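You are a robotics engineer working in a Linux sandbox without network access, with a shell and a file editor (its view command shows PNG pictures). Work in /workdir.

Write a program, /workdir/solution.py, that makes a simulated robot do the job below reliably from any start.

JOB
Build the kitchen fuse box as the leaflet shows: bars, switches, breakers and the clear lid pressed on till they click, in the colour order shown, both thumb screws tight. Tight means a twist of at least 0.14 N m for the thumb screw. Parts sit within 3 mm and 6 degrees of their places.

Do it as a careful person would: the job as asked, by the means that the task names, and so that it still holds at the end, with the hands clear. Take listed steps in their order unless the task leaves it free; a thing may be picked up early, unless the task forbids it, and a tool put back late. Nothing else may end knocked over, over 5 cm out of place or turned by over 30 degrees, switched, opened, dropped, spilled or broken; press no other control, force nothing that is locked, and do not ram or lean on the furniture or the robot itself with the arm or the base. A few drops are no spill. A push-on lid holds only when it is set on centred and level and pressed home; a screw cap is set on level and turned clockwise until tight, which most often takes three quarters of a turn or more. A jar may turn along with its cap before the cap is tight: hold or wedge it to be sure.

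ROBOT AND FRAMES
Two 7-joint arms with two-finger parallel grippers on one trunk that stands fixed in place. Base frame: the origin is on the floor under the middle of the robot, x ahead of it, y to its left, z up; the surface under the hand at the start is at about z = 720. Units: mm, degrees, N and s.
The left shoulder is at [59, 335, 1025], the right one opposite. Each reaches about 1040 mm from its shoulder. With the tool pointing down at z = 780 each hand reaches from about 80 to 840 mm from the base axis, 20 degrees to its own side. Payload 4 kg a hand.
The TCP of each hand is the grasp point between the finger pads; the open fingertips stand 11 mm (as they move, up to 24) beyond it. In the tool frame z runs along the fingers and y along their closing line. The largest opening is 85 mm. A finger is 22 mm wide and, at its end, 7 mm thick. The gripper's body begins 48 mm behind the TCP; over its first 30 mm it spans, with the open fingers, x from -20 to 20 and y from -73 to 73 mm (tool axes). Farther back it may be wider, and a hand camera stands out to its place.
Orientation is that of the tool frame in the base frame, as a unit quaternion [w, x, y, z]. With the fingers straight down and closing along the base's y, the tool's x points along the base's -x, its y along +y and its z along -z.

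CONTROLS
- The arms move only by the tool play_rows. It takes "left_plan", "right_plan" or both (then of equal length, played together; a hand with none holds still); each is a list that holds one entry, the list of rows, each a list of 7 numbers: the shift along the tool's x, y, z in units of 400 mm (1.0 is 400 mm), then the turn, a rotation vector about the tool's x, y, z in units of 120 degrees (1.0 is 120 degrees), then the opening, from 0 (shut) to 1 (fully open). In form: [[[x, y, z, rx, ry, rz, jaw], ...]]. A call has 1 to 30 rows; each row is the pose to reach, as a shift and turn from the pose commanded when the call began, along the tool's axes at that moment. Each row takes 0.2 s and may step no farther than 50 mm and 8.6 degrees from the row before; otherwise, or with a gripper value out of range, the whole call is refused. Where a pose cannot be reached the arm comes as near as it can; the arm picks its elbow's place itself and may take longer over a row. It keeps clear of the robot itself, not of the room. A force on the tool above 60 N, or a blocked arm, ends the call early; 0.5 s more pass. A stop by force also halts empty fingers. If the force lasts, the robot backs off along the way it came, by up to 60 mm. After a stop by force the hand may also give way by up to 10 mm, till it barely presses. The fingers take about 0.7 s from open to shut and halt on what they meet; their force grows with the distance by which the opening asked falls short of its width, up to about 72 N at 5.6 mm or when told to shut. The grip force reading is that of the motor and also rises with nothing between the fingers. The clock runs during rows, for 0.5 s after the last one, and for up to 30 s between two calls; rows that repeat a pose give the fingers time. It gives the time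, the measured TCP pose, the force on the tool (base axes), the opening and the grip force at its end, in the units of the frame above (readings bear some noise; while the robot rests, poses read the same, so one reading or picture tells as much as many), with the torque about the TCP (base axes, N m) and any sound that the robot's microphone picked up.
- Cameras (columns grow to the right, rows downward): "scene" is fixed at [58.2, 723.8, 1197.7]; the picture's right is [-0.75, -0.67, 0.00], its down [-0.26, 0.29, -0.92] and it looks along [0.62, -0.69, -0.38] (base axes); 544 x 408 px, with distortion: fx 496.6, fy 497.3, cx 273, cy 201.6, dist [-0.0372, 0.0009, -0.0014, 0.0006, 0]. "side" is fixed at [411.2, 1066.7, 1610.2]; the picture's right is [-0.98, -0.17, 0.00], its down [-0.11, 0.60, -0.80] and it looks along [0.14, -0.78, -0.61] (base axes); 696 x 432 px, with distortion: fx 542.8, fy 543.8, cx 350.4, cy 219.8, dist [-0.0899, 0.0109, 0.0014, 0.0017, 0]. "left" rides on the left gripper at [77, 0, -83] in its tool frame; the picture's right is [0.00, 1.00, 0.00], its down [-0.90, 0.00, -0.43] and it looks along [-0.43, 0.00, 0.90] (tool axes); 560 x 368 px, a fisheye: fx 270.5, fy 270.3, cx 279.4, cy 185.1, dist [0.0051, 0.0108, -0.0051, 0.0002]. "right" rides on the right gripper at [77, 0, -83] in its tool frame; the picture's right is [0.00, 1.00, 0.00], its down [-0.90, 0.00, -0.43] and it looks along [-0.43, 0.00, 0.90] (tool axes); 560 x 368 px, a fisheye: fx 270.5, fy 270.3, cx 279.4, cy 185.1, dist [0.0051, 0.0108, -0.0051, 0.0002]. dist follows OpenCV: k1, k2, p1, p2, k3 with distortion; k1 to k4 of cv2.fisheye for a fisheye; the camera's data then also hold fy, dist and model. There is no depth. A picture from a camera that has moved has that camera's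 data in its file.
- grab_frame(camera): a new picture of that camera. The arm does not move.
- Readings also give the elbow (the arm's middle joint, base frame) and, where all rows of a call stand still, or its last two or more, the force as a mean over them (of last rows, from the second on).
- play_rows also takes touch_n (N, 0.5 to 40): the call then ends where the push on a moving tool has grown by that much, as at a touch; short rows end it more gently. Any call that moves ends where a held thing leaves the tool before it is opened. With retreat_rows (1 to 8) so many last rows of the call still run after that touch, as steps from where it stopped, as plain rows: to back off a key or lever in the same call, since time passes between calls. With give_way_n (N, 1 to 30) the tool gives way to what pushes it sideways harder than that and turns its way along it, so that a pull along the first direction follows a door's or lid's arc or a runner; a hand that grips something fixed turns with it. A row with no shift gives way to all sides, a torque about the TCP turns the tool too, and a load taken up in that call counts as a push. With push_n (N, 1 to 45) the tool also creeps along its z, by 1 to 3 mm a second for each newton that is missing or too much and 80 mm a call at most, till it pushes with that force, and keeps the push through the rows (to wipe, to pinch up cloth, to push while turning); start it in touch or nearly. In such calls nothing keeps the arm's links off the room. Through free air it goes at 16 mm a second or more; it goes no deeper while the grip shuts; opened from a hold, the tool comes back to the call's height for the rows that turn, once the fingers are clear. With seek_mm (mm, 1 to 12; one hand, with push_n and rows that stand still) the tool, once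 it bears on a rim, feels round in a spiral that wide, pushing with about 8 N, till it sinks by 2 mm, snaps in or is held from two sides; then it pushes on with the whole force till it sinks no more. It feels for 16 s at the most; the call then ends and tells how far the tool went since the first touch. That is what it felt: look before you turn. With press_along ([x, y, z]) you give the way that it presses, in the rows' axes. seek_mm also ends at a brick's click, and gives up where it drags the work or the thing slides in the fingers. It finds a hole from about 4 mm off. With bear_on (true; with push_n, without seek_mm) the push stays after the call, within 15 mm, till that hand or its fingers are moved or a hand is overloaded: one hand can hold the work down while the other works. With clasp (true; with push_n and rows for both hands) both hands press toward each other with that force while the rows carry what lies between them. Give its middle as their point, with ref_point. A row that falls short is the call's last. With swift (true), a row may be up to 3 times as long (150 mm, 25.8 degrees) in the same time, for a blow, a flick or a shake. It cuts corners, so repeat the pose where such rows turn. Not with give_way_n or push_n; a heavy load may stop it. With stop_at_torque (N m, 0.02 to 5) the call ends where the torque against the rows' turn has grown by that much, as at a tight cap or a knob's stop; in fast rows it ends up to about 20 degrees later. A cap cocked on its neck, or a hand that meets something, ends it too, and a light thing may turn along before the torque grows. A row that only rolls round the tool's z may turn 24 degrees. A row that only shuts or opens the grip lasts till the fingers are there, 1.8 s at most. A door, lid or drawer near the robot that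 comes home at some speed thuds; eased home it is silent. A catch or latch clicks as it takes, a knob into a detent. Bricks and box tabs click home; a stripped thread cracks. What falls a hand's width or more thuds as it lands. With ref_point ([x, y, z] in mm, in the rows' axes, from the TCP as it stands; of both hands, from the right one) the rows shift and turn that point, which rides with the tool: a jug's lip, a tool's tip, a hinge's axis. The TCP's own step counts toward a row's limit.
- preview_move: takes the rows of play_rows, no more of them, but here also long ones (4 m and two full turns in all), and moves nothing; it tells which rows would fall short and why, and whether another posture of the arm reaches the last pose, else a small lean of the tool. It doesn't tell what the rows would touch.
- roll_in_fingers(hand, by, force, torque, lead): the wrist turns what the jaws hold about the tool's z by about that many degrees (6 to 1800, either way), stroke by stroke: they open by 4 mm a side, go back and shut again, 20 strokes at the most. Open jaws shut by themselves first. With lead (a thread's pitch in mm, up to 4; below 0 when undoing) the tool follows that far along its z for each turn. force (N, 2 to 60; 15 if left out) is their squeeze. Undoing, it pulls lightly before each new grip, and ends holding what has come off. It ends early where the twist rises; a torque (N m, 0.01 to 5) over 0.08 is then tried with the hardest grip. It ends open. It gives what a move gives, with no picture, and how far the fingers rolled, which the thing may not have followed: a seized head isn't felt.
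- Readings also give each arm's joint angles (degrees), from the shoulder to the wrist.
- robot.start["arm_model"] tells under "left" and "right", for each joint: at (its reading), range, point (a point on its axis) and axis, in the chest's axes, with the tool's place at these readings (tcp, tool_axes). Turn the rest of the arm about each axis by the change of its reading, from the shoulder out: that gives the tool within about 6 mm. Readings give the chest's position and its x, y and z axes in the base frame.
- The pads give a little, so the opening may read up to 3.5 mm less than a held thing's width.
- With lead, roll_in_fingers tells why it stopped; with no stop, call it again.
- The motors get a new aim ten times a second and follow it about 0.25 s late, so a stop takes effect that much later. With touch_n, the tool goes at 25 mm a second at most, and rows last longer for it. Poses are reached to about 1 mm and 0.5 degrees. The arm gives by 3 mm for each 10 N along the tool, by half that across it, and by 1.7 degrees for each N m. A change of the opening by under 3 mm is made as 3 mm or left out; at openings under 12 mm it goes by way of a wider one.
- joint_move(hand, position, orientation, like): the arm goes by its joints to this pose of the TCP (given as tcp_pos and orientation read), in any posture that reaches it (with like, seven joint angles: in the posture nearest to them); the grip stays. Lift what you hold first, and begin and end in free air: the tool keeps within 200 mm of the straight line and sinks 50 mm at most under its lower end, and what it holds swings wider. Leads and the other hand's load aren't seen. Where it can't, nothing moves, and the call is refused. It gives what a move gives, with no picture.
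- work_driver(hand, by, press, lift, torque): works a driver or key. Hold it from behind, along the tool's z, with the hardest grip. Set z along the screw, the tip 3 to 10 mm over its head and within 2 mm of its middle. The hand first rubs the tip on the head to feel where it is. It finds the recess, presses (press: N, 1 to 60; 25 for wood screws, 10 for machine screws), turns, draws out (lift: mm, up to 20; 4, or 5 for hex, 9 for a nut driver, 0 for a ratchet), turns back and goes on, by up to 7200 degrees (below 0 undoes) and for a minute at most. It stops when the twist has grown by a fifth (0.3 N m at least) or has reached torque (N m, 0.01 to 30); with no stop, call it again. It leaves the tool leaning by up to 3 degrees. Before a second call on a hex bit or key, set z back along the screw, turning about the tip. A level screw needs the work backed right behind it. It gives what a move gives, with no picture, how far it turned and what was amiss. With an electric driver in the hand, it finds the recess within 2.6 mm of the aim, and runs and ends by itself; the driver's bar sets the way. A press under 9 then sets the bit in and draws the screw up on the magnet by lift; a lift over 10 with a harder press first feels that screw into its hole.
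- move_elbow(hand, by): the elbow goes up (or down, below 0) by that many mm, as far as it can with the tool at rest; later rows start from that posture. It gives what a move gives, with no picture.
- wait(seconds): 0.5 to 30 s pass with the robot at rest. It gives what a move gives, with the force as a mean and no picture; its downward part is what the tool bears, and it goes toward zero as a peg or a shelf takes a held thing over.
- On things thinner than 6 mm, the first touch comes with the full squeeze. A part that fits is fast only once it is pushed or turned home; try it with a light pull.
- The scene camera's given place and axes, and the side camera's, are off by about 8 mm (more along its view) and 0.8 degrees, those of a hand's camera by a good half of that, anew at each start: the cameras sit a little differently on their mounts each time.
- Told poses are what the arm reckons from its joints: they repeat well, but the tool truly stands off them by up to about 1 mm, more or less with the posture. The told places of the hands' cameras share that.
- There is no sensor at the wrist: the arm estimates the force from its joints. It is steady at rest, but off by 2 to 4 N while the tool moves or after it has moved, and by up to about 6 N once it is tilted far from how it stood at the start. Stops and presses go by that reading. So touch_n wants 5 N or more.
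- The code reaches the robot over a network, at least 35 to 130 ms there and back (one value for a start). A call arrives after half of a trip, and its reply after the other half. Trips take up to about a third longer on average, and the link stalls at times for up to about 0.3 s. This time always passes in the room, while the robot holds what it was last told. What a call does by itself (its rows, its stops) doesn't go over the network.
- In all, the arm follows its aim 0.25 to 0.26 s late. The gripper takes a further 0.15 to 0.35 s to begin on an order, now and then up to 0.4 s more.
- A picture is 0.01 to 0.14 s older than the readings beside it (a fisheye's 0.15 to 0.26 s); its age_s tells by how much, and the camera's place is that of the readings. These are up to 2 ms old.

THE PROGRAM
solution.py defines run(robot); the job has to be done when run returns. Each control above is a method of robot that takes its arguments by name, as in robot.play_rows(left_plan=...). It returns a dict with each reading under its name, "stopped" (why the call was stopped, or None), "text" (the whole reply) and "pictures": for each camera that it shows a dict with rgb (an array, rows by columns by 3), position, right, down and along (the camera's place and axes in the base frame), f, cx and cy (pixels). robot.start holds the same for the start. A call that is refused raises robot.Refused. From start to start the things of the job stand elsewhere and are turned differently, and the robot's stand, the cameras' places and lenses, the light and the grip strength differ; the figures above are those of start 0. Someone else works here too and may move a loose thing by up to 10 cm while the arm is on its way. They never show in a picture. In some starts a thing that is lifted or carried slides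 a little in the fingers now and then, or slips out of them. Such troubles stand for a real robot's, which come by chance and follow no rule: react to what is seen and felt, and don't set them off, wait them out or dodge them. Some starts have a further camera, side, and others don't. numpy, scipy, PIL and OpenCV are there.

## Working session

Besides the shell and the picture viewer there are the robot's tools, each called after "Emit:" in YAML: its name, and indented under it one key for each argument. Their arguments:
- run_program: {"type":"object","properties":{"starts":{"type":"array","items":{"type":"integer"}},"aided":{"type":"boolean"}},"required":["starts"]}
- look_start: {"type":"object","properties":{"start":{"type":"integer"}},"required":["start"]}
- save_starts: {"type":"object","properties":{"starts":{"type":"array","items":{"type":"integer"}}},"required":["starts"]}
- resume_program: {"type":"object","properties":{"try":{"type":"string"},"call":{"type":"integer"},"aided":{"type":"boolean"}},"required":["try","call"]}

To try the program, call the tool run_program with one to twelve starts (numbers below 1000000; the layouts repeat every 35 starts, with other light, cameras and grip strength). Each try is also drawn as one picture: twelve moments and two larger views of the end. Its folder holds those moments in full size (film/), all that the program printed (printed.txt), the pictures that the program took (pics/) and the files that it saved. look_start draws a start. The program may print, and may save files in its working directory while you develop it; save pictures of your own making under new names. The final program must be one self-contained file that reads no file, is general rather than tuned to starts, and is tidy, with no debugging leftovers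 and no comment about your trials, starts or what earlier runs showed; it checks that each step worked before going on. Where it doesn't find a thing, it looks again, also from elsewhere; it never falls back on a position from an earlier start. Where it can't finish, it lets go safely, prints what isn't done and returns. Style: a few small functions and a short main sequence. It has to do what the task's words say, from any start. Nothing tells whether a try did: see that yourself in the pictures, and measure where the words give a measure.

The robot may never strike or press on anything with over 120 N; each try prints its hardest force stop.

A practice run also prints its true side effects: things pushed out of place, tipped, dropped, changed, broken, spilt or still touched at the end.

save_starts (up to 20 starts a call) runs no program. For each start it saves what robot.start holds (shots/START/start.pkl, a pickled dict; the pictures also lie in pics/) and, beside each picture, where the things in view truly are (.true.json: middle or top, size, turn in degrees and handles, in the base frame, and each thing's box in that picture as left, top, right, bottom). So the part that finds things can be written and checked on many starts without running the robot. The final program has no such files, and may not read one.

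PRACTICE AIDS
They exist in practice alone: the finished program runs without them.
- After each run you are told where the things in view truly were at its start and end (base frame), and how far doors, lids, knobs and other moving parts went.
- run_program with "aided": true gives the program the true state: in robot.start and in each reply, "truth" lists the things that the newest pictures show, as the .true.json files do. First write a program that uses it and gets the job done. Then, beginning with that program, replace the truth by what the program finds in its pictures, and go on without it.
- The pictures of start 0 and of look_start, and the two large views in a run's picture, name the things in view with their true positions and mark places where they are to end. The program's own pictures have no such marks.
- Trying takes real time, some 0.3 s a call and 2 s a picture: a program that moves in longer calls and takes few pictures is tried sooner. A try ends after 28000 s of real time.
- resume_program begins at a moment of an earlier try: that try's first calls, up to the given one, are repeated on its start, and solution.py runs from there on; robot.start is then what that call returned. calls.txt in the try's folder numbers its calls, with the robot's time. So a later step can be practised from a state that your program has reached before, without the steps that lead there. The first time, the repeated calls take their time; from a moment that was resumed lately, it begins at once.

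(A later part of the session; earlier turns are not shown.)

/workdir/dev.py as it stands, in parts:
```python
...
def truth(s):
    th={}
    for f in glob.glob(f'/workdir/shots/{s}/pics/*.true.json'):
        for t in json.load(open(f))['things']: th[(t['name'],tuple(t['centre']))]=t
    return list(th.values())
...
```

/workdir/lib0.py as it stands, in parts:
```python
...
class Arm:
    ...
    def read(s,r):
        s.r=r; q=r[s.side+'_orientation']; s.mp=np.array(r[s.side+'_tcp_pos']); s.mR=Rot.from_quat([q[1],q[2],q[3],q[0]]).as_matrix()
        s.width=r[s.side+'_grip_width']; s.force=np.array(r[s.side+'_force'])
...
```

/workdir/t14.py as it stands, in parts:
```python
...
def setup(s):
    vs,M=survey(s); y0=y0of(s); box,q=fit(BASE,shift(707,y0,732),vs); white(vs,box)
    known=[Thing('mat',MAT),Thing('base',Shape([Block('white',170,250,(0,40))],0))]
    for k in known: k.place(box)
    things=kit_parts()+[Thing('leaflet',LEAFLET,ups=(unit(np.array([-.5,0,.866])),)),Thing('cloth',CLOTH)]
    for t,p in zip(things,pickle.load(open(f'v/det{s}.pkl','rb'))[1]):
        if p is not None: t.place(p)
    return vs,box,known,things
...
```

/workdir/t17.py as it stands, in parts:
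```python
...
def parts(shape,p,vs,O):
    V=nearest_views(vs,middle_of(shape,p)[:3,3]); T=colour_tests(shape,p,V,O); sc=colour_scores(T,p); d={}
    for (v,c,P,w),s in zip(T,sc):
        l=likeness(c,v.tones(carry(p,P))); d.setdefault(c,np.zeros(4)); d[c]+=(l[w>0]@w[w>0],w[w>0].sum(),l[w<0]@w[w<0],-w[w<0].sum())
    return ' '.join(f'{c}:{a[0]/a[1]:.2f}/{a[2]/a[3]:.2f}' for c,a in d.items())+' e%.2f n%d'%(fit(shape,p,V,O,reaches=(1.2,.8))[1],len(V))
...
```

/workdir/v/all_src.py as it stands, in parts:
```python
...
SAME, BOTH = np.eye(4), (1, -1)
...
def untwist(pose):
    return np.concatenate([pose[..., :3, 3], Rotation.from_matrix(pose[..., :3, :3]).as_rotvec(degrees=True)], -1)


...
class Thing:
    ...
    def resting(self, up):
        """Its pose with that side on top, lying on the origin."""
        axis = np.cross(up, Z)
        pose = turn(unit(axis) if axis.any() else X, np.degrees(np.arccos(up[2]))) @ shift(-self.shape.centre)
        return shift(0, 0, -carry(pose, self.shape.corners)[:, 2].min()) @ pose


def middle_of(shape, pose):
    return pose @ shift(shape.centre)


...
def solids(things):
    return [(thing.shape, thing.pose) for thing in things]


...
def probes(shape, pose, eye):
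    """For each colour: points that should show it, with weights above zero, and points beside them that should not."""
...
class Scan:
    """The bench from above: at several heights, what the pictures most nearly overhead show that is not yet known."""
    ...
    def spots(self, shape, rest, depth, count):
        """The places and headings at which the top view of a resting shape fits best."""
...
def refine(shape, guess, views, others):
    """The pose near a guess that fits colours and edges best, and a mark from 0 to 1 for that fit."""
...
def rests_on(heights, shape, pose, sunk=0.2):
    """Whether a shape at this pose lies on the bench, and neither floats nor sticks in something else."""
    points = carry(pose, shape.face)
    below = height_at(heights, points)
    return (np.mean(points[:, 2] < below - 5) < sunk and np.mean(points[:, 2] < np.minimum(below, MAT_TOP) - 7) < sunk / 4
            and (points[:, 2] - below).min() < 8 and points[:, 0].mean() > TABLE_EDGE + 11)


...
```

```bash
cd /workdir; cat > t19.py <<'E'
exec(open('/workdir/t17.py').read().split("if __name__=='__main__':\n  for a")[0])
for a in sys.argv[1:]:
    s,name=a.split(':'); s=int(s)
    vs,box,known,things=setup(s); th=[t for t in things if t.name.startswith(name)][0]; name=th.name
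    C=[np.array(t['centre'],float) for t in truth(s) if t['name']==NAME.get(name,name)]
    known+=[t for t in things[:-1] if t is not th and t.pose is not None]; O=solids(known[1:]); sc=Scan(vs,known,(450,box[1,3]-520),(950,box[1,3]+520)); print('==',s,name,C)
    for up in th.ups:
      for depth in (1,3):
        for spot in sc.spots(th.shape,th.resting(up),depth,4):
            g=spot@th.resting(up); p,m=refine(th.shape,g,vs,O); print('  depth',depth,up,untwist(spot)[[0,1,2,5]].round(),'->',middle_of(th.shape,p)[:3,3].round(),p[2,:3].round(1),'m%.2f'%m,rests_on(sc.heights,th.shape,p),parts(th.shape,p,vs,O))
    print([(c,len(P),np.abs(w).sum().round(2),(w>0).sum()) for c,P,w in probes(th.shape,SAME,900*Z)])
E
python3 t19.py 5:blue\ bar 7:blue\ bar
```

```text
== 5 blue bar [array([ 557., -315.,  746.])]
  depth 1 [0. 0. 1.] [ 558. -316.  732.  180.] -> [ 557. -315.  746.] [ 0. -0.  1.] m0.59 True blue:0.04/1.00 metal:0.21/1.00 e0.63 n5
  depth 1 [0. 0. 1.] [705.  44. 732.  84.] -> [701.  40. 729.] [-0.1  0.   1. ] m0.23 False blue:-1.00/1.00 metal:0.66/0.68 e0.28 n5
  depth 1 [0. 0. 1.] [ 549. -118.  732.  180.] -> [ 549. -116.  740.] [-0.  -0.1  1. ] m0.00 False blue:-1.00/1.00 metal:0.05/0.68 e0.17 n5
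  depth 1 [0. 0. 1.] [ 612. -154.  732.    0.] -> [ 612. -158.  744.] [0. 0. 1.] m0.00 True blue:-1.00/1.00 metal:-0.04/0.64 e0.25 n5
  depth 3 [0. 0. 1.] [ 558. -316.  732.    0.] -> [ 557. -315.  746.] [-0.  0.  1.] m0.58 True blue:0.03/1.00 metal:0.23/1.00 e0.63 n5
  depth 3 [0. 0. 1.] [ 807. -328.  732.  180.] -> [ 809. -329.  743.] [-0.2 -0.2  1. ] m0.15 True blue:-1.00/1.00 metal:0.70/0.08 e0.18 n5
  depth 3 [0. 0. 1.] [759. 323. 732. -96.] -> [747. 325. 740.] [-0.2  0.   1. ] m0.27 True blue:-1.00/1.00 metal:0.59/-0.08 e0.21 n5
  depth 3 [0. 0. 1.] [ 807. -397.  732.  180.] -> [ 806. -396.  743.] [0. 0. 1.] m0.16 True blue:-1.00/1.00 metal:0.70/-0.48 e0.17 n5
  depth 1 [1. 0. 0.] [ 567. -310.  732.    0.] -> [ 568. -315.  756.] [ 1. -0. -0.] m0.35 False blue:-0.52/0.87 metal:0.32/0.77 e0.45 n5
  depth 1 [1. 0. 0.] [738.  53. 732.  96.] -> [738.  53. 739.] [1.  0.1 0.1] m0.00 True blue:-1.00/1.00 metal:0.70/0.73 e0.32 n5
  depth 1 [1. 0. 0.] [537.  11. 732. 180.] -> [538.   6. 741.] [ 1.   0.1 -0.1] m0.22 True blue:-1.00/1.00 metal:-0.13/0.88 e0.38 n5
  depth 1 [1. 0. 0.] [522.  11. 732. 180.] -> [522.   8. 739.] [ 1.   0.1 -0.2] m0.18 False blue:-1.00/1.00 metal:-0.12/0.70 e0.23 n5
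  depth 3 [1. 0. 0.] [726.  53. 732.  84.] -> [729.  56. 736.] [ 1.   0.  -0.2] m0.13 False blue:-1.00/1.00 metal:0.52/0.02 e0.28 n5
  depth 3 [1. 0. 0.] [675.  53. 732.  84.] -> [675.  53. 739.] [ 1.   0.1 -0. ] m0.00 True blue:-1.00/1.00 metal:0.68/0.22 e0.29 n5
  depth 3 [1. 0. 0.] [603. -22. 732.   0.] -> [599. -24. 742.] [ 1.  -0.   0.1] m0.00 True blue:-1.00/1.00 metal:0.06/0.22 e0.19 n5
  depth 3 [1. 0. 0.] [ 564. -319.  732.    0.] -> [ 566. -315.  755.] [ 1.  -0.   0.1] m0.35 False blue:-0.50/0.85 metal:0.48/0.82 e0.36 n5
[(np.str_('blue'), 70, np.float64(0.49), np.int64(32)), (np.str_('metal'), 80, np.float64(0.51), np.int64(39))]
== 7 blue bar [array([ 557., -265.,  746.])]
  depth 1 [0. 0. 1.] [ 558. -266.  732.  180.] -> [ 557. -265.  747.] [0. 0. 1.] m0.55 True blue:-0.12/1.00 metal:0.09/1.00 e0.67 n5
  depth 1 [0. 0. 1.] [804. 244. 732. 180.] -> [806. 250. 734.] [ 0.2 -0.   1. ] m0.13 False blue:-1.00/1.00 metal:0.59/-0.01 e0.15 n5
  depth 1 [0. 0. 1.] [804. 112. 732. 180.] -> [805. 107. 737.] [0.2 0.2 1. ] m0.09 False blue:-1.00/1.00 metal:0.38/0.01 e0.12 n5
  depth 1 [0. 0. 1.] [804. 298. 732. 180.] -> [806. 309. 734.] [ 0.2 -0.1  1. ] m0.13 False blue:-1.00/1.00 metal:0.55/-0.01 e0.15 n5
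  depth 3 [0. 0. 1.] [ 558. -266.  732.    0.] -> [ 557. -265.  747.] [-0. -0.  1.] m0.54 True blue:-0.15/1.00 metal:0.09/1.00 e0.67 n5
  depth 3 [0. 0. 1.] [804. 112. 732. 180.] -> [805. 107. 737.] [0.2 0.2 1. ] m0.09 False blue:-1.00/1.00 metal:0.38/0.01 e0.12 n5
  depth 3 [0. 0. 1.] [804. 244. 732. 180.] -> [806. 250. 734.] [ 0.2 -0.   1. ] m0.13 False blue:-1.00/1.00 metal:0.59/-0.01 e0.15 n5
  depth 3 [0. 0. 1.] [ 807. -197.  732.  180.] -> [ 807. -194.  746.] [0. 0. 1.] m0.00 True blue:-1.00/1.00 metal:0.42/0.09 e0.16 n5
  depth 1 [1. 0. 0.] [ 567. -266.  732.    0.] -> [ 566. -265.  757.] [1.  0.1 0.2] m0.28 False blue:-0.68/0.88 metal:0.30/0.97 e0.33 n5
  depth 1 [1. 0. 0.] [ 549. -266.  732.  180.] -> [ 549. -266.  727.] [ 1. -0.  0.] m0.21 False blue:-0.63/0.94 metal:-0.46/0.88 e0.25 n5
  depth 1 [1. 0. 0.] [540. 331. 732.   0.] -> [540. 332. 733.] [ 1.  -0.2 -0.1] m0.35 False blue:-1.00/1.00 metal:0.16/0.92 e0.41 n5
  depth 1 [1. 0. 0.] [ 816. -425.  720.    0.] -> [ 819. -425.  730.] [ 1.  -0.1 -0.2] m0.00 True blue:-1.00/1.00 metal:0.70/-0.14 e0.08 n5
  depth 3 [1. 0. 0.] [540. 325. 732.   0.] -> [541. 328. 735.] [ 0.9  0.  -0.3] m0.38 False blue:-1.00/1.00 metal:0.21/0.80 e0.42 n5
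  depth 3 [1. 0. 0.] [816. 157. 720.   0.] -> [819. 140. 733.] [ 1.  -0.   0.1] m0.00 True blue:-1.00/1.00 metal:0.65/0.08 e0.06 n5
  depth 3 [1. 0. 0.] [816. 301. 720.   0.] -> [819. 299. 729.] [ 1. -0.  0.] m0.00 True blue:-1.00/1.00 metal:0.70/0.06 e0.07 n5
  depth 3 [1. 0. 0.] [ 798. -203.  732.  180.] -> [ 811. -207.  740.] [ 1. -0.  0.] m0.00 True blue:-1.00/1.00 metal:0.56/-0.48 e0.08 n5
[(np.str_('blue'), 70, np.float64(0.49), np.int64(32)), (np.str_('metal'), 80, np.float64(0.51), np.int64(39))]
```

```bash
cd /workdir; ls; wc -l src/*.py; cat src/a_geom.py src/b_parts.py
```

```text
005_start0_ba.pkl
011_start0_ba.pkl
ba.py
crop.py
dev.py
dimfit.py
e1.py
e2.py
e3.py
e4.py
exp_common.py
geo.py
lib0.py
meas.py
mont.py
o2.py
o3.py
o4.py
o5.py
ortho.py
pics
runs
shots
solution.py
src
start0
summ.py
t1.py
t10.py
t11.py
t12.py
t13.py
t14.py
t15.py
t16.py
t17.py
t18.py
t19.py
t2.py
t3.py
t4.py
t5.py
t6.py
t7.py
t8.py
t9.py
v
  177 src/a_geom.py
   97 src/b_parts.py
  157 src/c_view.py
   53 src/d_kin.py
   65 src/e_arm.py
  301 src/f_bench.py
   32 src/g_kit.py
  882 total
"""Builds the kitchen fuse box from its kit, finding every part with the two hand cameras."""
import functools
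import itertools

import cv2
import numpy as np
from scipy.linalg import block_diag
from scipy.spatial.transform import Rotation

# ---------------------------------------------------------------- poses (4 x 4, mm and degrees)

X, Y, Z = np.eye(3)
SAME, BOTH = np.eye(4), (1, -1)
CORNERS = np.array(list(itertools.product(BOTH, repeat=3)))


def turn(axis, degrees):
    """Pose that turns about an axis through the origin."""
    return twist(np.r_[0, 0, 0, np.asarray(axis, float) * degrees])


def shift(*xyz):
    pose = np.eye(4)
    pose[:3, 3] = np.ravel(xyz)
    return pose


def twist(steps):
    """Poses from shifts and rotation vectors, six numbers each."""
    steps = np.asarray(steps, float)
    poses = np.broadcast_to(np.eye(4), steps.shape[:-1] + (4, 4)).copy()
    poses[..., :3, :3] = Rotation.from_rotvec(steps[..., 3:], degrees=True).as_matrix()
    poses[..., :3, 3] = steps[..., :3]
    return poses


def untwist(pose):
    return np.concatenate([pose[..., :3, 3], Rotation.from_matrix(pose[..., :3, :3]).as_rotvec(degrees=True)], -1)


def nudge(pose, steps):
    """The pose shifted along, and turned on the spot about, the base axes."""
    moves = twist(steps)
    out = moves @ pose
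    out[..., :3, 3] = pose[..., :3, 3] + moves[..., :3, 3]
    return out


def apart(pose, other):
    """The step that nudges the other pose on to this one."""
    step = untwist(pose @ inv(other))
    step[..., :3] = pose[..., :3, 3] - other[..., :3, 3]
    return step


def carry(pose, points):
    return points @ np.swapaxes(pose[..., :3, :3], -1, -2) + pose[..., None, :3, 3]


def unit(vectors):
    return vectors / (norm(vectors)[..., None] + 1e-9)


def norm(vectors):
    return np.sqrt((vectors * vectors).sum(-1))


inv = np.linalg.inv


# ---------------------------------------------------------------- shapes

class Block:
    """A coloured cuboid, or the upright cylinder within it."""

    def __init__(self, colour, x, y, z, round_=False):
        spans = np.array([(-s / 2, s / 2) if np.isscalar(s) else sorted(s) for s in (x, y, z)], float)
        self.colour, self.round = colour, round_
        self.mid, self.half = spans.mean(1), (spans[:, 1] - spans[:, 0]) / 2

    def holds(self, points):
        reach = np.abs(points - self.mid) / self.half
        return (reach.max(-1) < 1) & ((norm(reach[..., :2]) < 1) | (not self.round))

    def ring(self, count):
        angles = np.arange(count) * 2 * np.pi / count
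        return np.c_[np.cos(angles), np.sin(angles), 0 * angles]

    def edges(self, step):
        """Points on the edges, each with the normals of the two faces that meet there."""
        if self.round:
            radius, ring = self.half[0], self.ring(24)
            for out, up in itertools.product(self.ring(max(8, int(6.3 * radius / step))), (Z, -Z)):
                yield self.mid + out * radius + up * self.half, up, out
            for a, b in zip(ring, np.roll(ring, 1, 0)):
                for along in spread(self.half[2], step):
                    yield self.mid + unit(a + b) * radius + along * Z, a, b
            return
        for axis, a, b in ((X, Y, Z), (Y, Z, X), (Z, X, Y)):
            for s, t, along in itertools.product((1, -1), (1, -1), spread(self.half @ axis, step)):
                yield self.mid + (s * a + t * b) * self.half + along * axis, s * a, t * b

    def faces(self, step):
        """Points on the faces, with their normals."""
        for axis, a, b in ((X, Y, Z), (Y, Z, X), (Z, X, Y))[2 * self.round:]:
            for s, u, v in itertools.product((1, -1), spread(self.half @ a, step), spread(self.half @ b, step)):
                if not self.round or np.hypot(u, v) < self.half[0]:
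                    yield self.mid + s * axis * self.half + u * a + v * b, s * axis
        if self.round:
            for out, up in itertools.product(self.ring(max(6, int(6.3 * self.half[0] / step))), spread(self.half[2], step)):
                yield self.mid + out * self.half[0] + up * Z, out


def spread(half, step):
    """Evenly spread places along a stretch; none on one that is very short."""
    count = max(1, round(2 * half / step)) if half > 0.6 else 0
    return ((np.arange(count) + 0.5) / max(count, 1) * 2 - 1) * half


def disc(colour, x, y, radius, z):
    return Block(colour, (x - radius, x + radius), (y - radius, y + radius), z, True)


class Shape:
    """A union of blocks, with points along the edges and over the faces that show."""

    def __init__(self, blocks, step=4.0):
        self.blocks, self.step = blocks, step
        self.mids, self.halves = np.array([b.mid for b in blocks]), np.array([b.half for b in blocks])
        self.cores = self.halves * [(0.8, 0.8, 1) if b.round else (1, 1, 1) for b in blocks]
        self.low, self.high = (self.mids - self.halves).min(0), (self.mids + self.halves).max(0)
        self.centre = (self.low + self.high) / 2
        self.corners = (self.mids[:, None] + self.halves[:, None] * CORNERS).reshape(-1, 3)
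        if not step:
            return
        edges, faces = [], []
        for index, block in enumerate(blocks):
            at, a, b = np.array(list(block.edges(step))).transpose(1, 0, 2)
            over_a, over_b, beyond = (self.colour_at(at + 0.05 * d, block) for d in (a - b, b - a, a + b))
            thin = (block.half[2] < 0.6) & (a[:, 2] + b[:, 2] < 0)
            shows = (over_a != block.colour) & (over_b != block.colour) & ((over_a == '') | (over_b == '')) & ~thin
            edges.append(np.c_[at, a, b, np.full(len(at), index)][shows])
            at, out = np.array(list(block.faces(step * 1.3))).transpose(1, 0, 2)
            faces.append(np.c_[at, out, np.full(len(at), index)][self.colour_at(at + 0.05 * out, block) == ''])
        edges, faces = np.vstack(edges), np.vstack(faces)
        self.edge, self.edge_a, self.edge_b, self.edge_block = edges[:, :3], edges[:, 3:6], edges[:, 6:9], edges[:, 9].astype(int)
        self.edge_along = unit(np.cross(self.edge_a, self.edge_b))
        self.edge_group = 3 * self.edge_block + np.abs(self.edge_along).argmax(1)
        self.face, self.face_out, self.face_block = faces[:, :3], faces[:, 3:6], faces[:, 6].astype(int)
        colours = np.array([b.colour for b in blocks])
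        self.edge_colour, self.face_colour = colours[self.edge_block], colours[self.face_block]
        self.pieces = {c: Shape([b for b in blocks if b.colour == c], 0) for c in dict.fromkeys(colours)}

    def colour_at(self, points, skip):
        colours = np.full(len(points), '', object)
        for block in self.blocks:
            if block is not skip:
                colours[block.holds(points)] = block.colour
        return colours

    def hides(self, pose, eye, points):
        """Which of the points the shape hides from the eye."""
        origin = (eye - pose[:3, 3]) @ pose[:3, :3]
        slopes = 1 / ((points - eye) @ pose[:3, :3] + 1e-9)
        hidden = crosses(slopes, self.centre[None] - origin, (self.high - self.low)[None] / 2)
        if hidden.any():
            thick = self.cores.min(1) > 0.3
            hidden[hidden] = crosses(slopes[hidden], self.mids[thick] - origin, self.cores[thick] - 0.15)
        return hidden


def crosses(slopes, mids, halves):
    """Which sight lines from the origin pass through any of the cuboids."""
    enter, leave = 0.0, 0.998
    for slope, mid, half in zip(slopes.T[..., None], mids.T, halves.T):
        enter, leave = np.maximum(enter, mid * slope - half * np.abs(slope)), np.minimum(leave, mid * slope + half * np.abs(slope))
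    return (enter < leave).any(-1)


# ---------------------------------------------------------------- the kit
# Every shape has its origin under its middle and lies as it does in the finished box:
# x towards the back wall, y along the rail, z up.

PITCH, SLOT_PITCH, POST = 18.6, 55, np.array([64, 105])
MAT_THICKNESS = 12


def frame(colour, x, y, inner, wall, z):
    """Four walls round an opening."""
    long, wide = inner[0] / 2, inner[1] / 2
    return ([Block(colour, (x + s * long, x + s * (long + wall)), (y - wide - wall, y + wide + wall), z) for s in BOTH]
            + [Block(colour, (x - long, x + long), (y + s * wide, y + s * (wide + wall)), z) for s in BOTH])


def base_shape():
    cuts = np.sort(np.r_[-125, 125, [k * SLOT_PITCH + s * 13.3 for k in (-1, 0, 1) for s in BOTH]])
    blocks = [Block('white', 170, 250, (0, 3)), Block('white', (-85, -82), 250, (3, 40)), Block('white', (82, 85), 250, (3, 14)),
              *(Block('white', (82, 85), span, (14, 40)) for span in cuts.reshape(4, 2)), Block('steel', 35, 11 * PITCH, (3, 10.5)),
              *frame('blue', 56, 42, (15, 57), 2.8, (3, 9.8)), *frame('green', 56, -42, (15, 57), 2.8, (3, 9.8))]
    for s in BOTH:
        end = 1.5 * PITCH + s * 80.6
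        blocks += [Block('white', 164, (s * 122, s * 125), (3, 40)), Block('grey', 39.6, (s * 102.3, s * 108.2), (3, 29.8)),
                   disc('white', *s * POST, 6.6, (3, 41)), disc('brass', *s * POST, 6.6, (41, 55.8)),
                   Block('orange', (-62.3, -43.7), (end, end + s * 2.7), (3, 12))]
        for t in BOTH:
            blocks += [Block('white', (t * 75, t * 81), (s * 115, s * 121), (3, 52)),
                       Block('orange', (t * 6.6 - 53, t * 9.3 - 53), (end - s * 5.6, end), (3, 12))]
    return Shape(blocks, 5)


@functools.cache
def module_shape(colour, ways):
    """A switch or breaker; the grey one is the blank."""
    body, width = 'grey' if colour == 'grey' else 'white', 18 * ways - 0.2
    blocks = [Block(body, 82, width, (4.6, 49)), Block(body, 45, width, (49, 67)),
              *(Block(body, (s * 18, s * 41), width, (0, 4.6)) for s in BOTH)]
    if colour != 'grey':
        blocks += [Block(colour, (-15.8, -8.4), width - 5.4, (67, 76.5)), Block(colour, (2, 21.2), width - 2.6, (67, 67.1)),
                   *(disc('mark', s * 32, 18 * k - 9 * (ways - 1), 3.4, (49, 49.1)) for s in BOTH for k in range(ways))]
    return Shape(blocks)


def bar_shape(colour):
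    return Shape([Block(colour, 14, 56, (0, 20)), Block('metal', 10, 51.6, (20, 27))], 3)


def cover_shape():
    return Shape([*(Block('white', (s * 23.5, s * 85), 250, (16, 18.8)) for s in BOTH),
                  *(Block('white', 47, (s * 102.8, s * 125), (16, 18.8)) for s in BOTH), *frame('white', 0, 0, (164, 244), 3, (0, 16)),
                  Block('grey', (40.5, 52.5), 109, (18.8, 33)), Block('yellow', (-70, -56), (-20, 80), (18.8, 18.9)),
                  *(disc('mark', *s * POST, 2.5, (18.8, 18.9)) for s in BOTH)], 7)


def mat_shape():
    """The mat with its jig and holders, in the frame of the box."""
    blocks = [Block('mat', (-185, 100), 828, (-MAT_THICKNESS, 0))]
    for s in BOTH:
        blocks += [Block('wood', (s * 86, s * 95), 176, (0, 8)), Block('wood', 118, (s * 126, s * 135), (0, 8)),
                   *frame('wood', -154, s * 30 - 115, (6, 6), 8, (0, 12))]
    return Shape(blocks + [wall for y in (-28, 36, 100) for wall in frame('wood', -167, y, (11, 34), 4.2, (0, 6))], 0)


@functools.cache
def hand_shape(opening):
    """The gripper's pads, links and body in the tool frame."""
    gap, tip = opening / 2, fingertip(opening)
    swing = np.radians(46 * (1 - opening / 85))
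    inner = (13.2, -77.5), (gap + 6.7, tip - 44.5)
    outer = (30.6 + 31.5 * np.cos(swing), -86 + 31.5 * np.sin(swing)), (gap + 24.7, tip - 51)
    blocks = [Block('dark', 22, (s * gap, s * (gap + 7)), (tip - 37.5, tip)) for s in BOTH]
    for s in BOTH:
        blocks += [Block('dark', 22, (s * (gap + 7), s * (gap + 12)), (tip - 38, tip - 16)),
                   Block('dark', 28, (s * (gap + 2), s * (gap + 31)), (tip - 56, tip - 38))]
        for link, width in ((inner, 39), (outer, 28)):
            blocks += [Block('dark', width, (s * (y - 7), s * (y + 7)), (z - 7, z + 7)) for y, z in np.linspace(*link, 6)]
    return Shape(blocks + [Block('dark', 62, 86, (-95, -66))], 0)


def fingertip(opening):
    """How far the fingertips stand beyond the TCP."""
    return np.sqrt(57.5 ** 2 - (opening / 2 - 5.7) ** 2) - 33


MAT = mat_shape()
LEAFLET = Shape([Block('white', (0, 2), 424, (0, 300))], 14)
CLOTH = Shape([disc('cloth', 0, 0, 105, (0, 70)), disc('cloth', 0, 0, 85, (70, 125))], 14)
SURROUNDINGS = Shape([Block('', 900, (s * 700, s * 999), 500) for s in BOTH], 0)
BASE = base_shape()
COVER = cover_shape()
LID = Shape([Block('clear', 53, 212, (0, 28))], 6)
SCREW = Shape([disc('dark', 0, 0, 9.9, (17, 30)), disc('steel', 0, 0, 5, (14.5, 17)), disc('steel', 0, 0, 2.5, (0, 14.5))], 2.5)
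GROMMET = Shape([*(Block('dark', (s * 2, s * 5), 31.8, (0, 28.8)) for s in BOTH), Block('dark', 4, 25.6, (3, 28.8))], 3)
BUSBAR = Shape([Block('orange', 12, 160, (0, 21.6)),
                *(Block('orange', (6, 26), (y - 2.5, y + 2.5), (0, 1.4)) for y in (np.arange(8) - 3.5) * PITCH)], 5)
```

```bash
cd /workdir; cat src/c_view.py src/d_kin.py src/e_arm.py
```

```text
# ---------------------------------------------------------------- pictures and model fits

FREE, LEVEL = (10, 10, 10, 10, 10, 10), (10, 10, 10, 0.05, 0.05, 10)
WOBBLE, STEADY = np.repeat([0.4, 0.1], 3), np.repeat([0.02, 0.005], 3)
TONES = np.array([[1, 0, 1 / 3], [-1, -1, 1 / 3], [0, 1, 1 / 3]])
CAMERA = shift(77, 0, -83) @ turn(Y, -25.5) @ turn(Z, 90)


class Mount:
    """The correction from a hand camera's told place to its true one, and the colour that it shows for white."""

    def __init__(self):
        self.error, self.white = SAME, np.array([142, 136, 127])


class View:
    """One picture of a hand camera."""

    def __init__(self, picture, mount, opening):
        self.rgb, self.mount, self.opening = picture['rgb'].astype(np.float32), mount, opening
        self.focal, self.centre = np.array([picture['f'], picture['fy']]), np.array([picture['cx'], picture['cy']])
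        self.dist, self.told = np.array(picture['dist']), camera_pose(picture)
        self.tool = self.told @ inv(CAMERA)

    @property
    def pose(self):
        return self.told @ self.mount.error

    @property
    def hand(self):
        return hand_shape(round(self.opening)), self.tool

    def project(self, points):
        pose = self.pose
        local = (points - pose[:3, 3]) @ pose[:3, :3]
        off_axis = np.hypot(local[..., 0], local[..., 1]) + 1e-6
        angle = np.arctan2(off_axis, local[..., 2])
        scale = angle * np.polyval([*self.dist[::-1], 1], angle * angle) / off_axis
        return local[..., :2] * scale[..., None] * self.focal + self.centre

    def tones(self, points):
        """Red against green, blue against green and lightness, as logarithms, where the points fall."""
        return np.log((sample(self.rgb, self.project(points)) + 4) / (self.mount.white + 4)) @ TONES

    def inside(self, pixels, margin=3):
        size = np.array(self.rgb.shape[1::-1])
        return (pixels > margin).all(-1) & (pixels < size - margin).all(-1) & (norm(pixels - self.centre) < 285 - margin)


def camera_pose(picture):
    pose = shift(picture['position'])
    pose[:3, :3] = Rotation.from_matrix(np.array([picture[k] for k in ('right', 'down', 'along')]).T).as_matrix()
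    return pose


def sample(image, pixels):
    """Values of an image between its pixels."""
    flat = np.zeros((pixels.size // 2000 + 1, 1000, 2), np.float32)
    flat.ravel()[:pixels.size] = pixels.ravel()
    values = cv2.remap(image, flat, None, cv2.INTER_LINEAR, borderMode=cv2.BORDER_REPLICATE)
    return values.reshape((-1,) + image.shape[2:])[:pixels.size // 2].reshape(pixels.shape[:-1] + image.shape[2:])


def unhidden(view, points, keep, things):
    """Those of the kept points that are in the picture and behind none of the things."""
    keep = np.flatnonzero(keep)
    keep = keep[view.inside(view.project(points[keep]))]
    for shape, pose in [*things, view.hand]:
        keep = keep[~shape.hides(pose, view.pose[:3, 3], points[keep])]
    return keep


def seen_edges(view, shape, pose, others):
    """Indices of the shape's edge points that the view shows."""
    points = carry(pose, shape.edge)
    sight = unit((view.pose[:3, 3] - points) @ pose[:3, :3])
    a, b = (sight * shape.edge_a).sum(1), (sight * shape.edge_b).sum(1)
    smooth = (shape.edge_a * shape.edge_b).sum(1) > 0.5
    return unhidden(view, points, np.where(smooth, a * b < 0, np.maximum(a, b) > 0), [(shape, pose), *others])


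def trace(view, points, along, reach):
    """For points on model edges: pixels across to the picture's edge, its strength, and pixels per mm of shift."""
    pixels = view.project(points)
    slopes = np.stack([view.project(points + 0.1 * axis) - pixels for axis in (X, Y, Z)], -1) * 10
    tangent = unit((slopes @ along[..., None])[..., 0])
    normal = tangent[:, ::-1] * (1, -1)
    offsets = np.arange(-np.ceil(1.6 * reach) - 1.5, np.ceil(1.6 * reach) + 1.6, 0.5)
    line = pixels[:, None] + offsets[:, None] * normal[:, None]
    profile = sum(sample(view.rgb, line + k * tangent[:, None]) for k in (-1.5, 0, 1.5)) / 3
    contrast = norm(profile[:, 2:] - profile[:, :-2]) / np.sqrt(profile[:, 1:-1].mean(-1) / 120 + 0.1)
    offsets, before, here, after = offsets[2:-2], contrast[:, :-2], contrast[:, 1:-1], contrast[:, 2:]
    merit = np.sqrt(here) * ((here >= before) & (here >= after)) * np.exp(-0.5 * (offsets / reach) ** 2)
    if reach < 1.5:
        across, lengthwise = (d @ pixels.T - (d * pixels).sum(1)[:, None] for d in (normal, tangent))
        rival = (np.abs(lengthwise) < 4) & (np.abs(tangent @ tangent.T) > 0.9) & (np.abs(across) > 0.7)
        for side in BOTH:
            merit *= side * offsets <= np.where(rival & (side * across > 0), side * across / 2, 99).min(1)[:, None]
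    best = np.arange(len(points)), merit.argmax(1)
    fine = (before - after)[best] / (2 * (before + after - 2 * here)[best] - 1e-6)
    strength = here[best] * (merit[best] > 0)
    return offsets[best[1]] + 0.5 * fine.clip(-1, 1), strength ** 2 / (strength ** 2 + 100), (normal[:, None] @ slopes)[:, 0]


def leverage(slopes, points, pivot):
    """Pixels that each point moves for a small twist in the pivot's frame."""
    return np.c_[slopes @ pivot[:3, :3], np.radians(np.cross(points - pivot[:3, 3], slopes)) @ pivot[:3, :3]]


def twisted(pose, pivot, step):
    return pivot @ twist(step) @ inv(pivot) @ pose


def strict_mean(shares, weights):
    """A mean that counts a share near zero heavily."""
    return float(np.exp(np.average(np.log(np.maximum(shares, 0) + 0.08), weights=weights + 1e-9)) - 0.08)


def fit(shape, guess, views, others=(), slack=FREE, pivot=None, reaches=(3, 2, 1.2, 0.8), wobble=WOBBLE, remount=0.0):
    """Lays the shape's edges on those in the pictures; returns its pose and the share of its edges that were met.

    slack is the guess's uncertainty in the pivot's frame and wobble that of each camera place.
    With remount, the error that all pictures of one camera share is put into its mount.
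    """
    pivot, count = guess if pivot is None else pivot, len(views)
    same = np.array([[a.mount is b.mount for a in views] for b in views], float)
    doubt = np.kron(same, np.diag(remount * np.repeat([25, 0.25], 3))) + np.kron(np.eye(count), np.diag(wobble ** 2))
    prior = block_diag(np.diag(1 / np.square(slack)), inv(doubt))
    steps, seen = np.zeros((count + 1, 6)), [None] * count
    for stage, reach in enumerate(reaches):
        pose, rows, gaps, strengths, groups = twisted(guess, pivot, steps[0]), [], [], [], []
        for k, view in enumerate(views):
            place = twisted(pose, view.pose, -steps[k + 1])
            if stage % 2 == 0:
                seen[k] = seen_edges(view, shape, place, others)
            if len(seen[k]) > 3:
                points = carry(place, shape.edge[seen[k]])
                gap, strength, slopes = trace(view, points, shape.edge_along[seen[k]] @ place[:3, :3].T, reach)
                row = np.zeros((len(points), count + 1, 6))
                row[:, 0], row[:, k + 1] = leverage(slopes, points, pivot), -leverage(slopes, points, view.pose)
                rows.append(row.reshape(len(points), -1)), gaps.append(gap), strengths.append(strength)
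                groups.append(shape.edge_group[seen[k]])
        if not rows:
            return guess, 0.0
        rows, gaps, strengths = np.vstack(rows), np.concatenate(gaps), np.concatenate(strengths)
        step = np.zeros(steps.size)
        for _ in range(4):
            weighted = rows.T * strengths / (1 + (2 * (gaps - rows @ step) / reach) ** 2) / reach
            step = np.linalg.solve(weighted @ rows + prior, weighted @ gaps - prior @ steps.ravel())
        steps += step.reshape(-1, 6)
    for mount in {view.mount for view in views} if remount else ():
        mount.error = mount.error @ twist(steps[1:][[view.mount is mount for view in views]].mean(0))
    groups, met = np.concatenate(groups), strengths * np.exp(-((gaps - rows @ step) / 0.8) ** 2)
    sizes = np.bincount(groups)
    return twisted(guess, pivot, steps[0]), strict_mean(np.bincount(groups, met) / sizes.clip(1), np.sqrt(sizes))


# ---------------------------------------------------------------- arm kinematics

UPPER_ARM, FOREARM, HAND = 420.8, 314.6, 309.5
SWIVELS = np.radians([0, 20, -20, 40, -40, 60, -60])


class Kinematics:
    """Shoulder, elbow and wrist as ball, hinge and ball: close enough to choose a posture."""

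    def __init__(self, start, side):
        model = start['arm_model'][side]
        chest = shift(start['chest position'])
        chest[:3, :3] = np.array(start['chest axes']).T
        points = carry(chest, np.array(model['point']))
        self.shoulder = np.r_[points[0, :2], points[1, 2]]
        self.signs = np.array([-1, 1, 1, 1, 1, 1, 1] if side == 'left' else [1, 1, -1, 1, -1, 1, -1])
        self.limits = np.array(model['range']).T
        self.heading = chest[:3, :3]
        self.flange = np.eye(3)
        self.flange = self.tool(np.array(model['at']))[:3, :3].T @ self.heading @ np.array(model['tool_axes']).T

    def tool(self, joints):
        angles = joints * self.signs
        upper = self.heading @ Rotation.from_euler('ZYZ', angles[..., :3], degrees=True).as_matrix()
        fore = upper @ Rotation.from_euler('Y', angles[..., 3:4], degrees=True).as_matrix()
        hand = fore @ Rotation.from_euler('ZYZ', angles[..., 4:], degrees=True).as_matrix()
        pose = twist(np.zeros(joints.shape[:-1] + (6,)))
        pose[..., :3, :3] = hand @ self.flange
        pose[..., :3, 3] = self.shoulder + UPPER_ARM * upper[..., 2] + FOREARM * fore[..., 2] + HAND * hand[..., 2]
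        return pose

    def span(self, tools):
        """Distance from the shoulder to the wrist."""
        return norm(tools[..., :3, 3] - HAND * tools[..., :3, 2] - self.shoulder)

    def postures(self, tool):
        """Joint angles for a tool pose, with the elbow in several places, and how awkward each set is."""
        line = tool[:3, 3] - HAND * tool[:3, 2] - self.shoulder
        span, out = min(norm(line), UPPER_ARM + FOREARM - 1), unit(line)
        level = unit(np.cross(Z, out))
        hinge = np.cos(SWIVELS)[:, None] * level + np.sin(SWIVELS)[:, None] * np.cross(out, level)
        along = (span ** 2 + UPPER_ARM ** 2 - FOREARM ** 2) / (2 * span)
        elbow = along * out + np.sqrt(max(UPPER_ARM ** 2 - along ** 2, 0)) * np.cross(out, hinge)
        upper, fore = (np.stack([np.cross(hinge, link), hinge, link], -1) for link in (unit(elbow), unit(span * out - elbow)))
        bend = np.degrees(np.arccos((upper[..., 2] * fore[..., 2]).sum(1)))
        arm = np.c_[Rotation.from_matrix(self.heading.T @ upper).as_euler('ZYZ', degrees=True), bend]
        wrist = Rotation.from_matrix(fore.transpose(0, 2, 1) @ tool[:3, :3] @ self.flange.T).as_euler('ZYZ', degrees=True)
        joints = (np.r_[np.c_[arm, wrist], np.c_[arm, wrist * (1, -1, 1) + (180, 0, 180)]] * self.signs + 180) % 360 - 180
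        spare = np.minimum(joints - self.limits[0], self.limits[1] - joints)[:, [0, 1, 2, 4, 5, 6]].min(1)
        awkward = np.tile(SWIVELS ** 2, 2) * 1.5 + (1 - spare / 35).clip(0) ** 2 * 6 + (1 - np.abs(joints[:, 5]) / 35).clip(0) ** 2 * 6
        return joints, awkward + 100 * (spare < 5)


# ---------------------------------------------------------------- one arm

FULL_OPENING = 85
DOWN = turn(X, 180)


class Trouble(Exception):
    """A step did not go as planned."""


class Arm:
    """An arm with its gripper and its camera."""

    def __init__(self, robot, side):
        self.robot, self.side, self.kinematics = robot, side, Kinematics(robot.start, side)
        self.bias, self.mount = np.zeros(3), Mount()
        self.note(robot.start)
        self.jaw = min(self.width, FULL_OPENING)
        self.view(robot.start)

    def note(self, reply):
        """Takes in the readings of a reply."""
        position, quaternion, self.joints, self.force, self.torque, self.width = (
            np.array(reply[f'{self.side}_{name}'])
            for name in ('tcp_pos', 'orientation', 'joint angles', 'force', 'ft_torque', 'grip_width'))
        self.pose = shift(position - self.bias)
        self.pose[:3, :3] = Rotation.from_quat(np.roll(quaternion, -1)).as_matrix()
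        self.text, self.stopped = reply['text'], reply.get('stopped')

    def move(self, *goals, jaw=None, step=40, still=0, **options):
        """Goes straight from goal to goal, then rests for so many rows; tells whether nothing stopped it."""
        self.jaw = self.jaw if jaw is None else jaw
        path = [self.pose]
        for goal in goals:
            way = apart(goal, path[-1])
            count = int(max(norm(way[:3]) / step, norm(way[3:]) / 8)) + 1
            path += list(nudge(path[-1], way * np.arange(1, count + 1)[:, None] / count))
        path = np.array(path[1:] + path[-1:] * still)
        for first in range(0, len(path), 30):
            rows = untwist(inv(self.pose) @ path[first:first + 30]) / np.repeat([400, 120], 3)
            rows = np.c_[rows, np.full(len(rows), self.jaw / FULL_OPENING)]
            self.note(self.robot.play_rows(**{f'{self.side}_plan': [rows.tolist()]}, **options))
            if self.stopped or 'out of reach' in self.text:
                return False
        return True

    def swing(self, goal, *later):
        """Goes by the joints through free air, into a posture that also suits the later poses."""
        joints, awkward = map(np.array, zip(*map(self.kinematics.postures, (goal, *later))))
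        wraps = np.abs(np.diff(joints, axis=0)).max((0, 2), initial=0) > 180
        like = joints[0, (awkward.max(0) + 50 * wraps + np.abs(joints[0] - self.joints).max(1) / 200).argmin()]
        quaternion = np.roll(Rotation.from_matrix(goal[:3, :3]).as_quat(), 1)
        self.note(self.robot.joint_move(hand=self.side, position=(goal[:3, 3] + self.bias).tolist(), orientation=quaternion.tolist(), like=like.tolist()))

    def view(self, reply):
        """The reply's picture; its camera place shows by how much the position readings are off."""
        view = View(reply['pictures'][self.side], self.mount, float(self.width))
        self.bias = self.bias + self.pose[:3, 3] - view.tool[:3, 3]
        self.pose[:3, 3] = view.tool[:3, 3]
        return view

    def look(self):
        return self.view(self.robot.grab_frame(camera=self.side))
```

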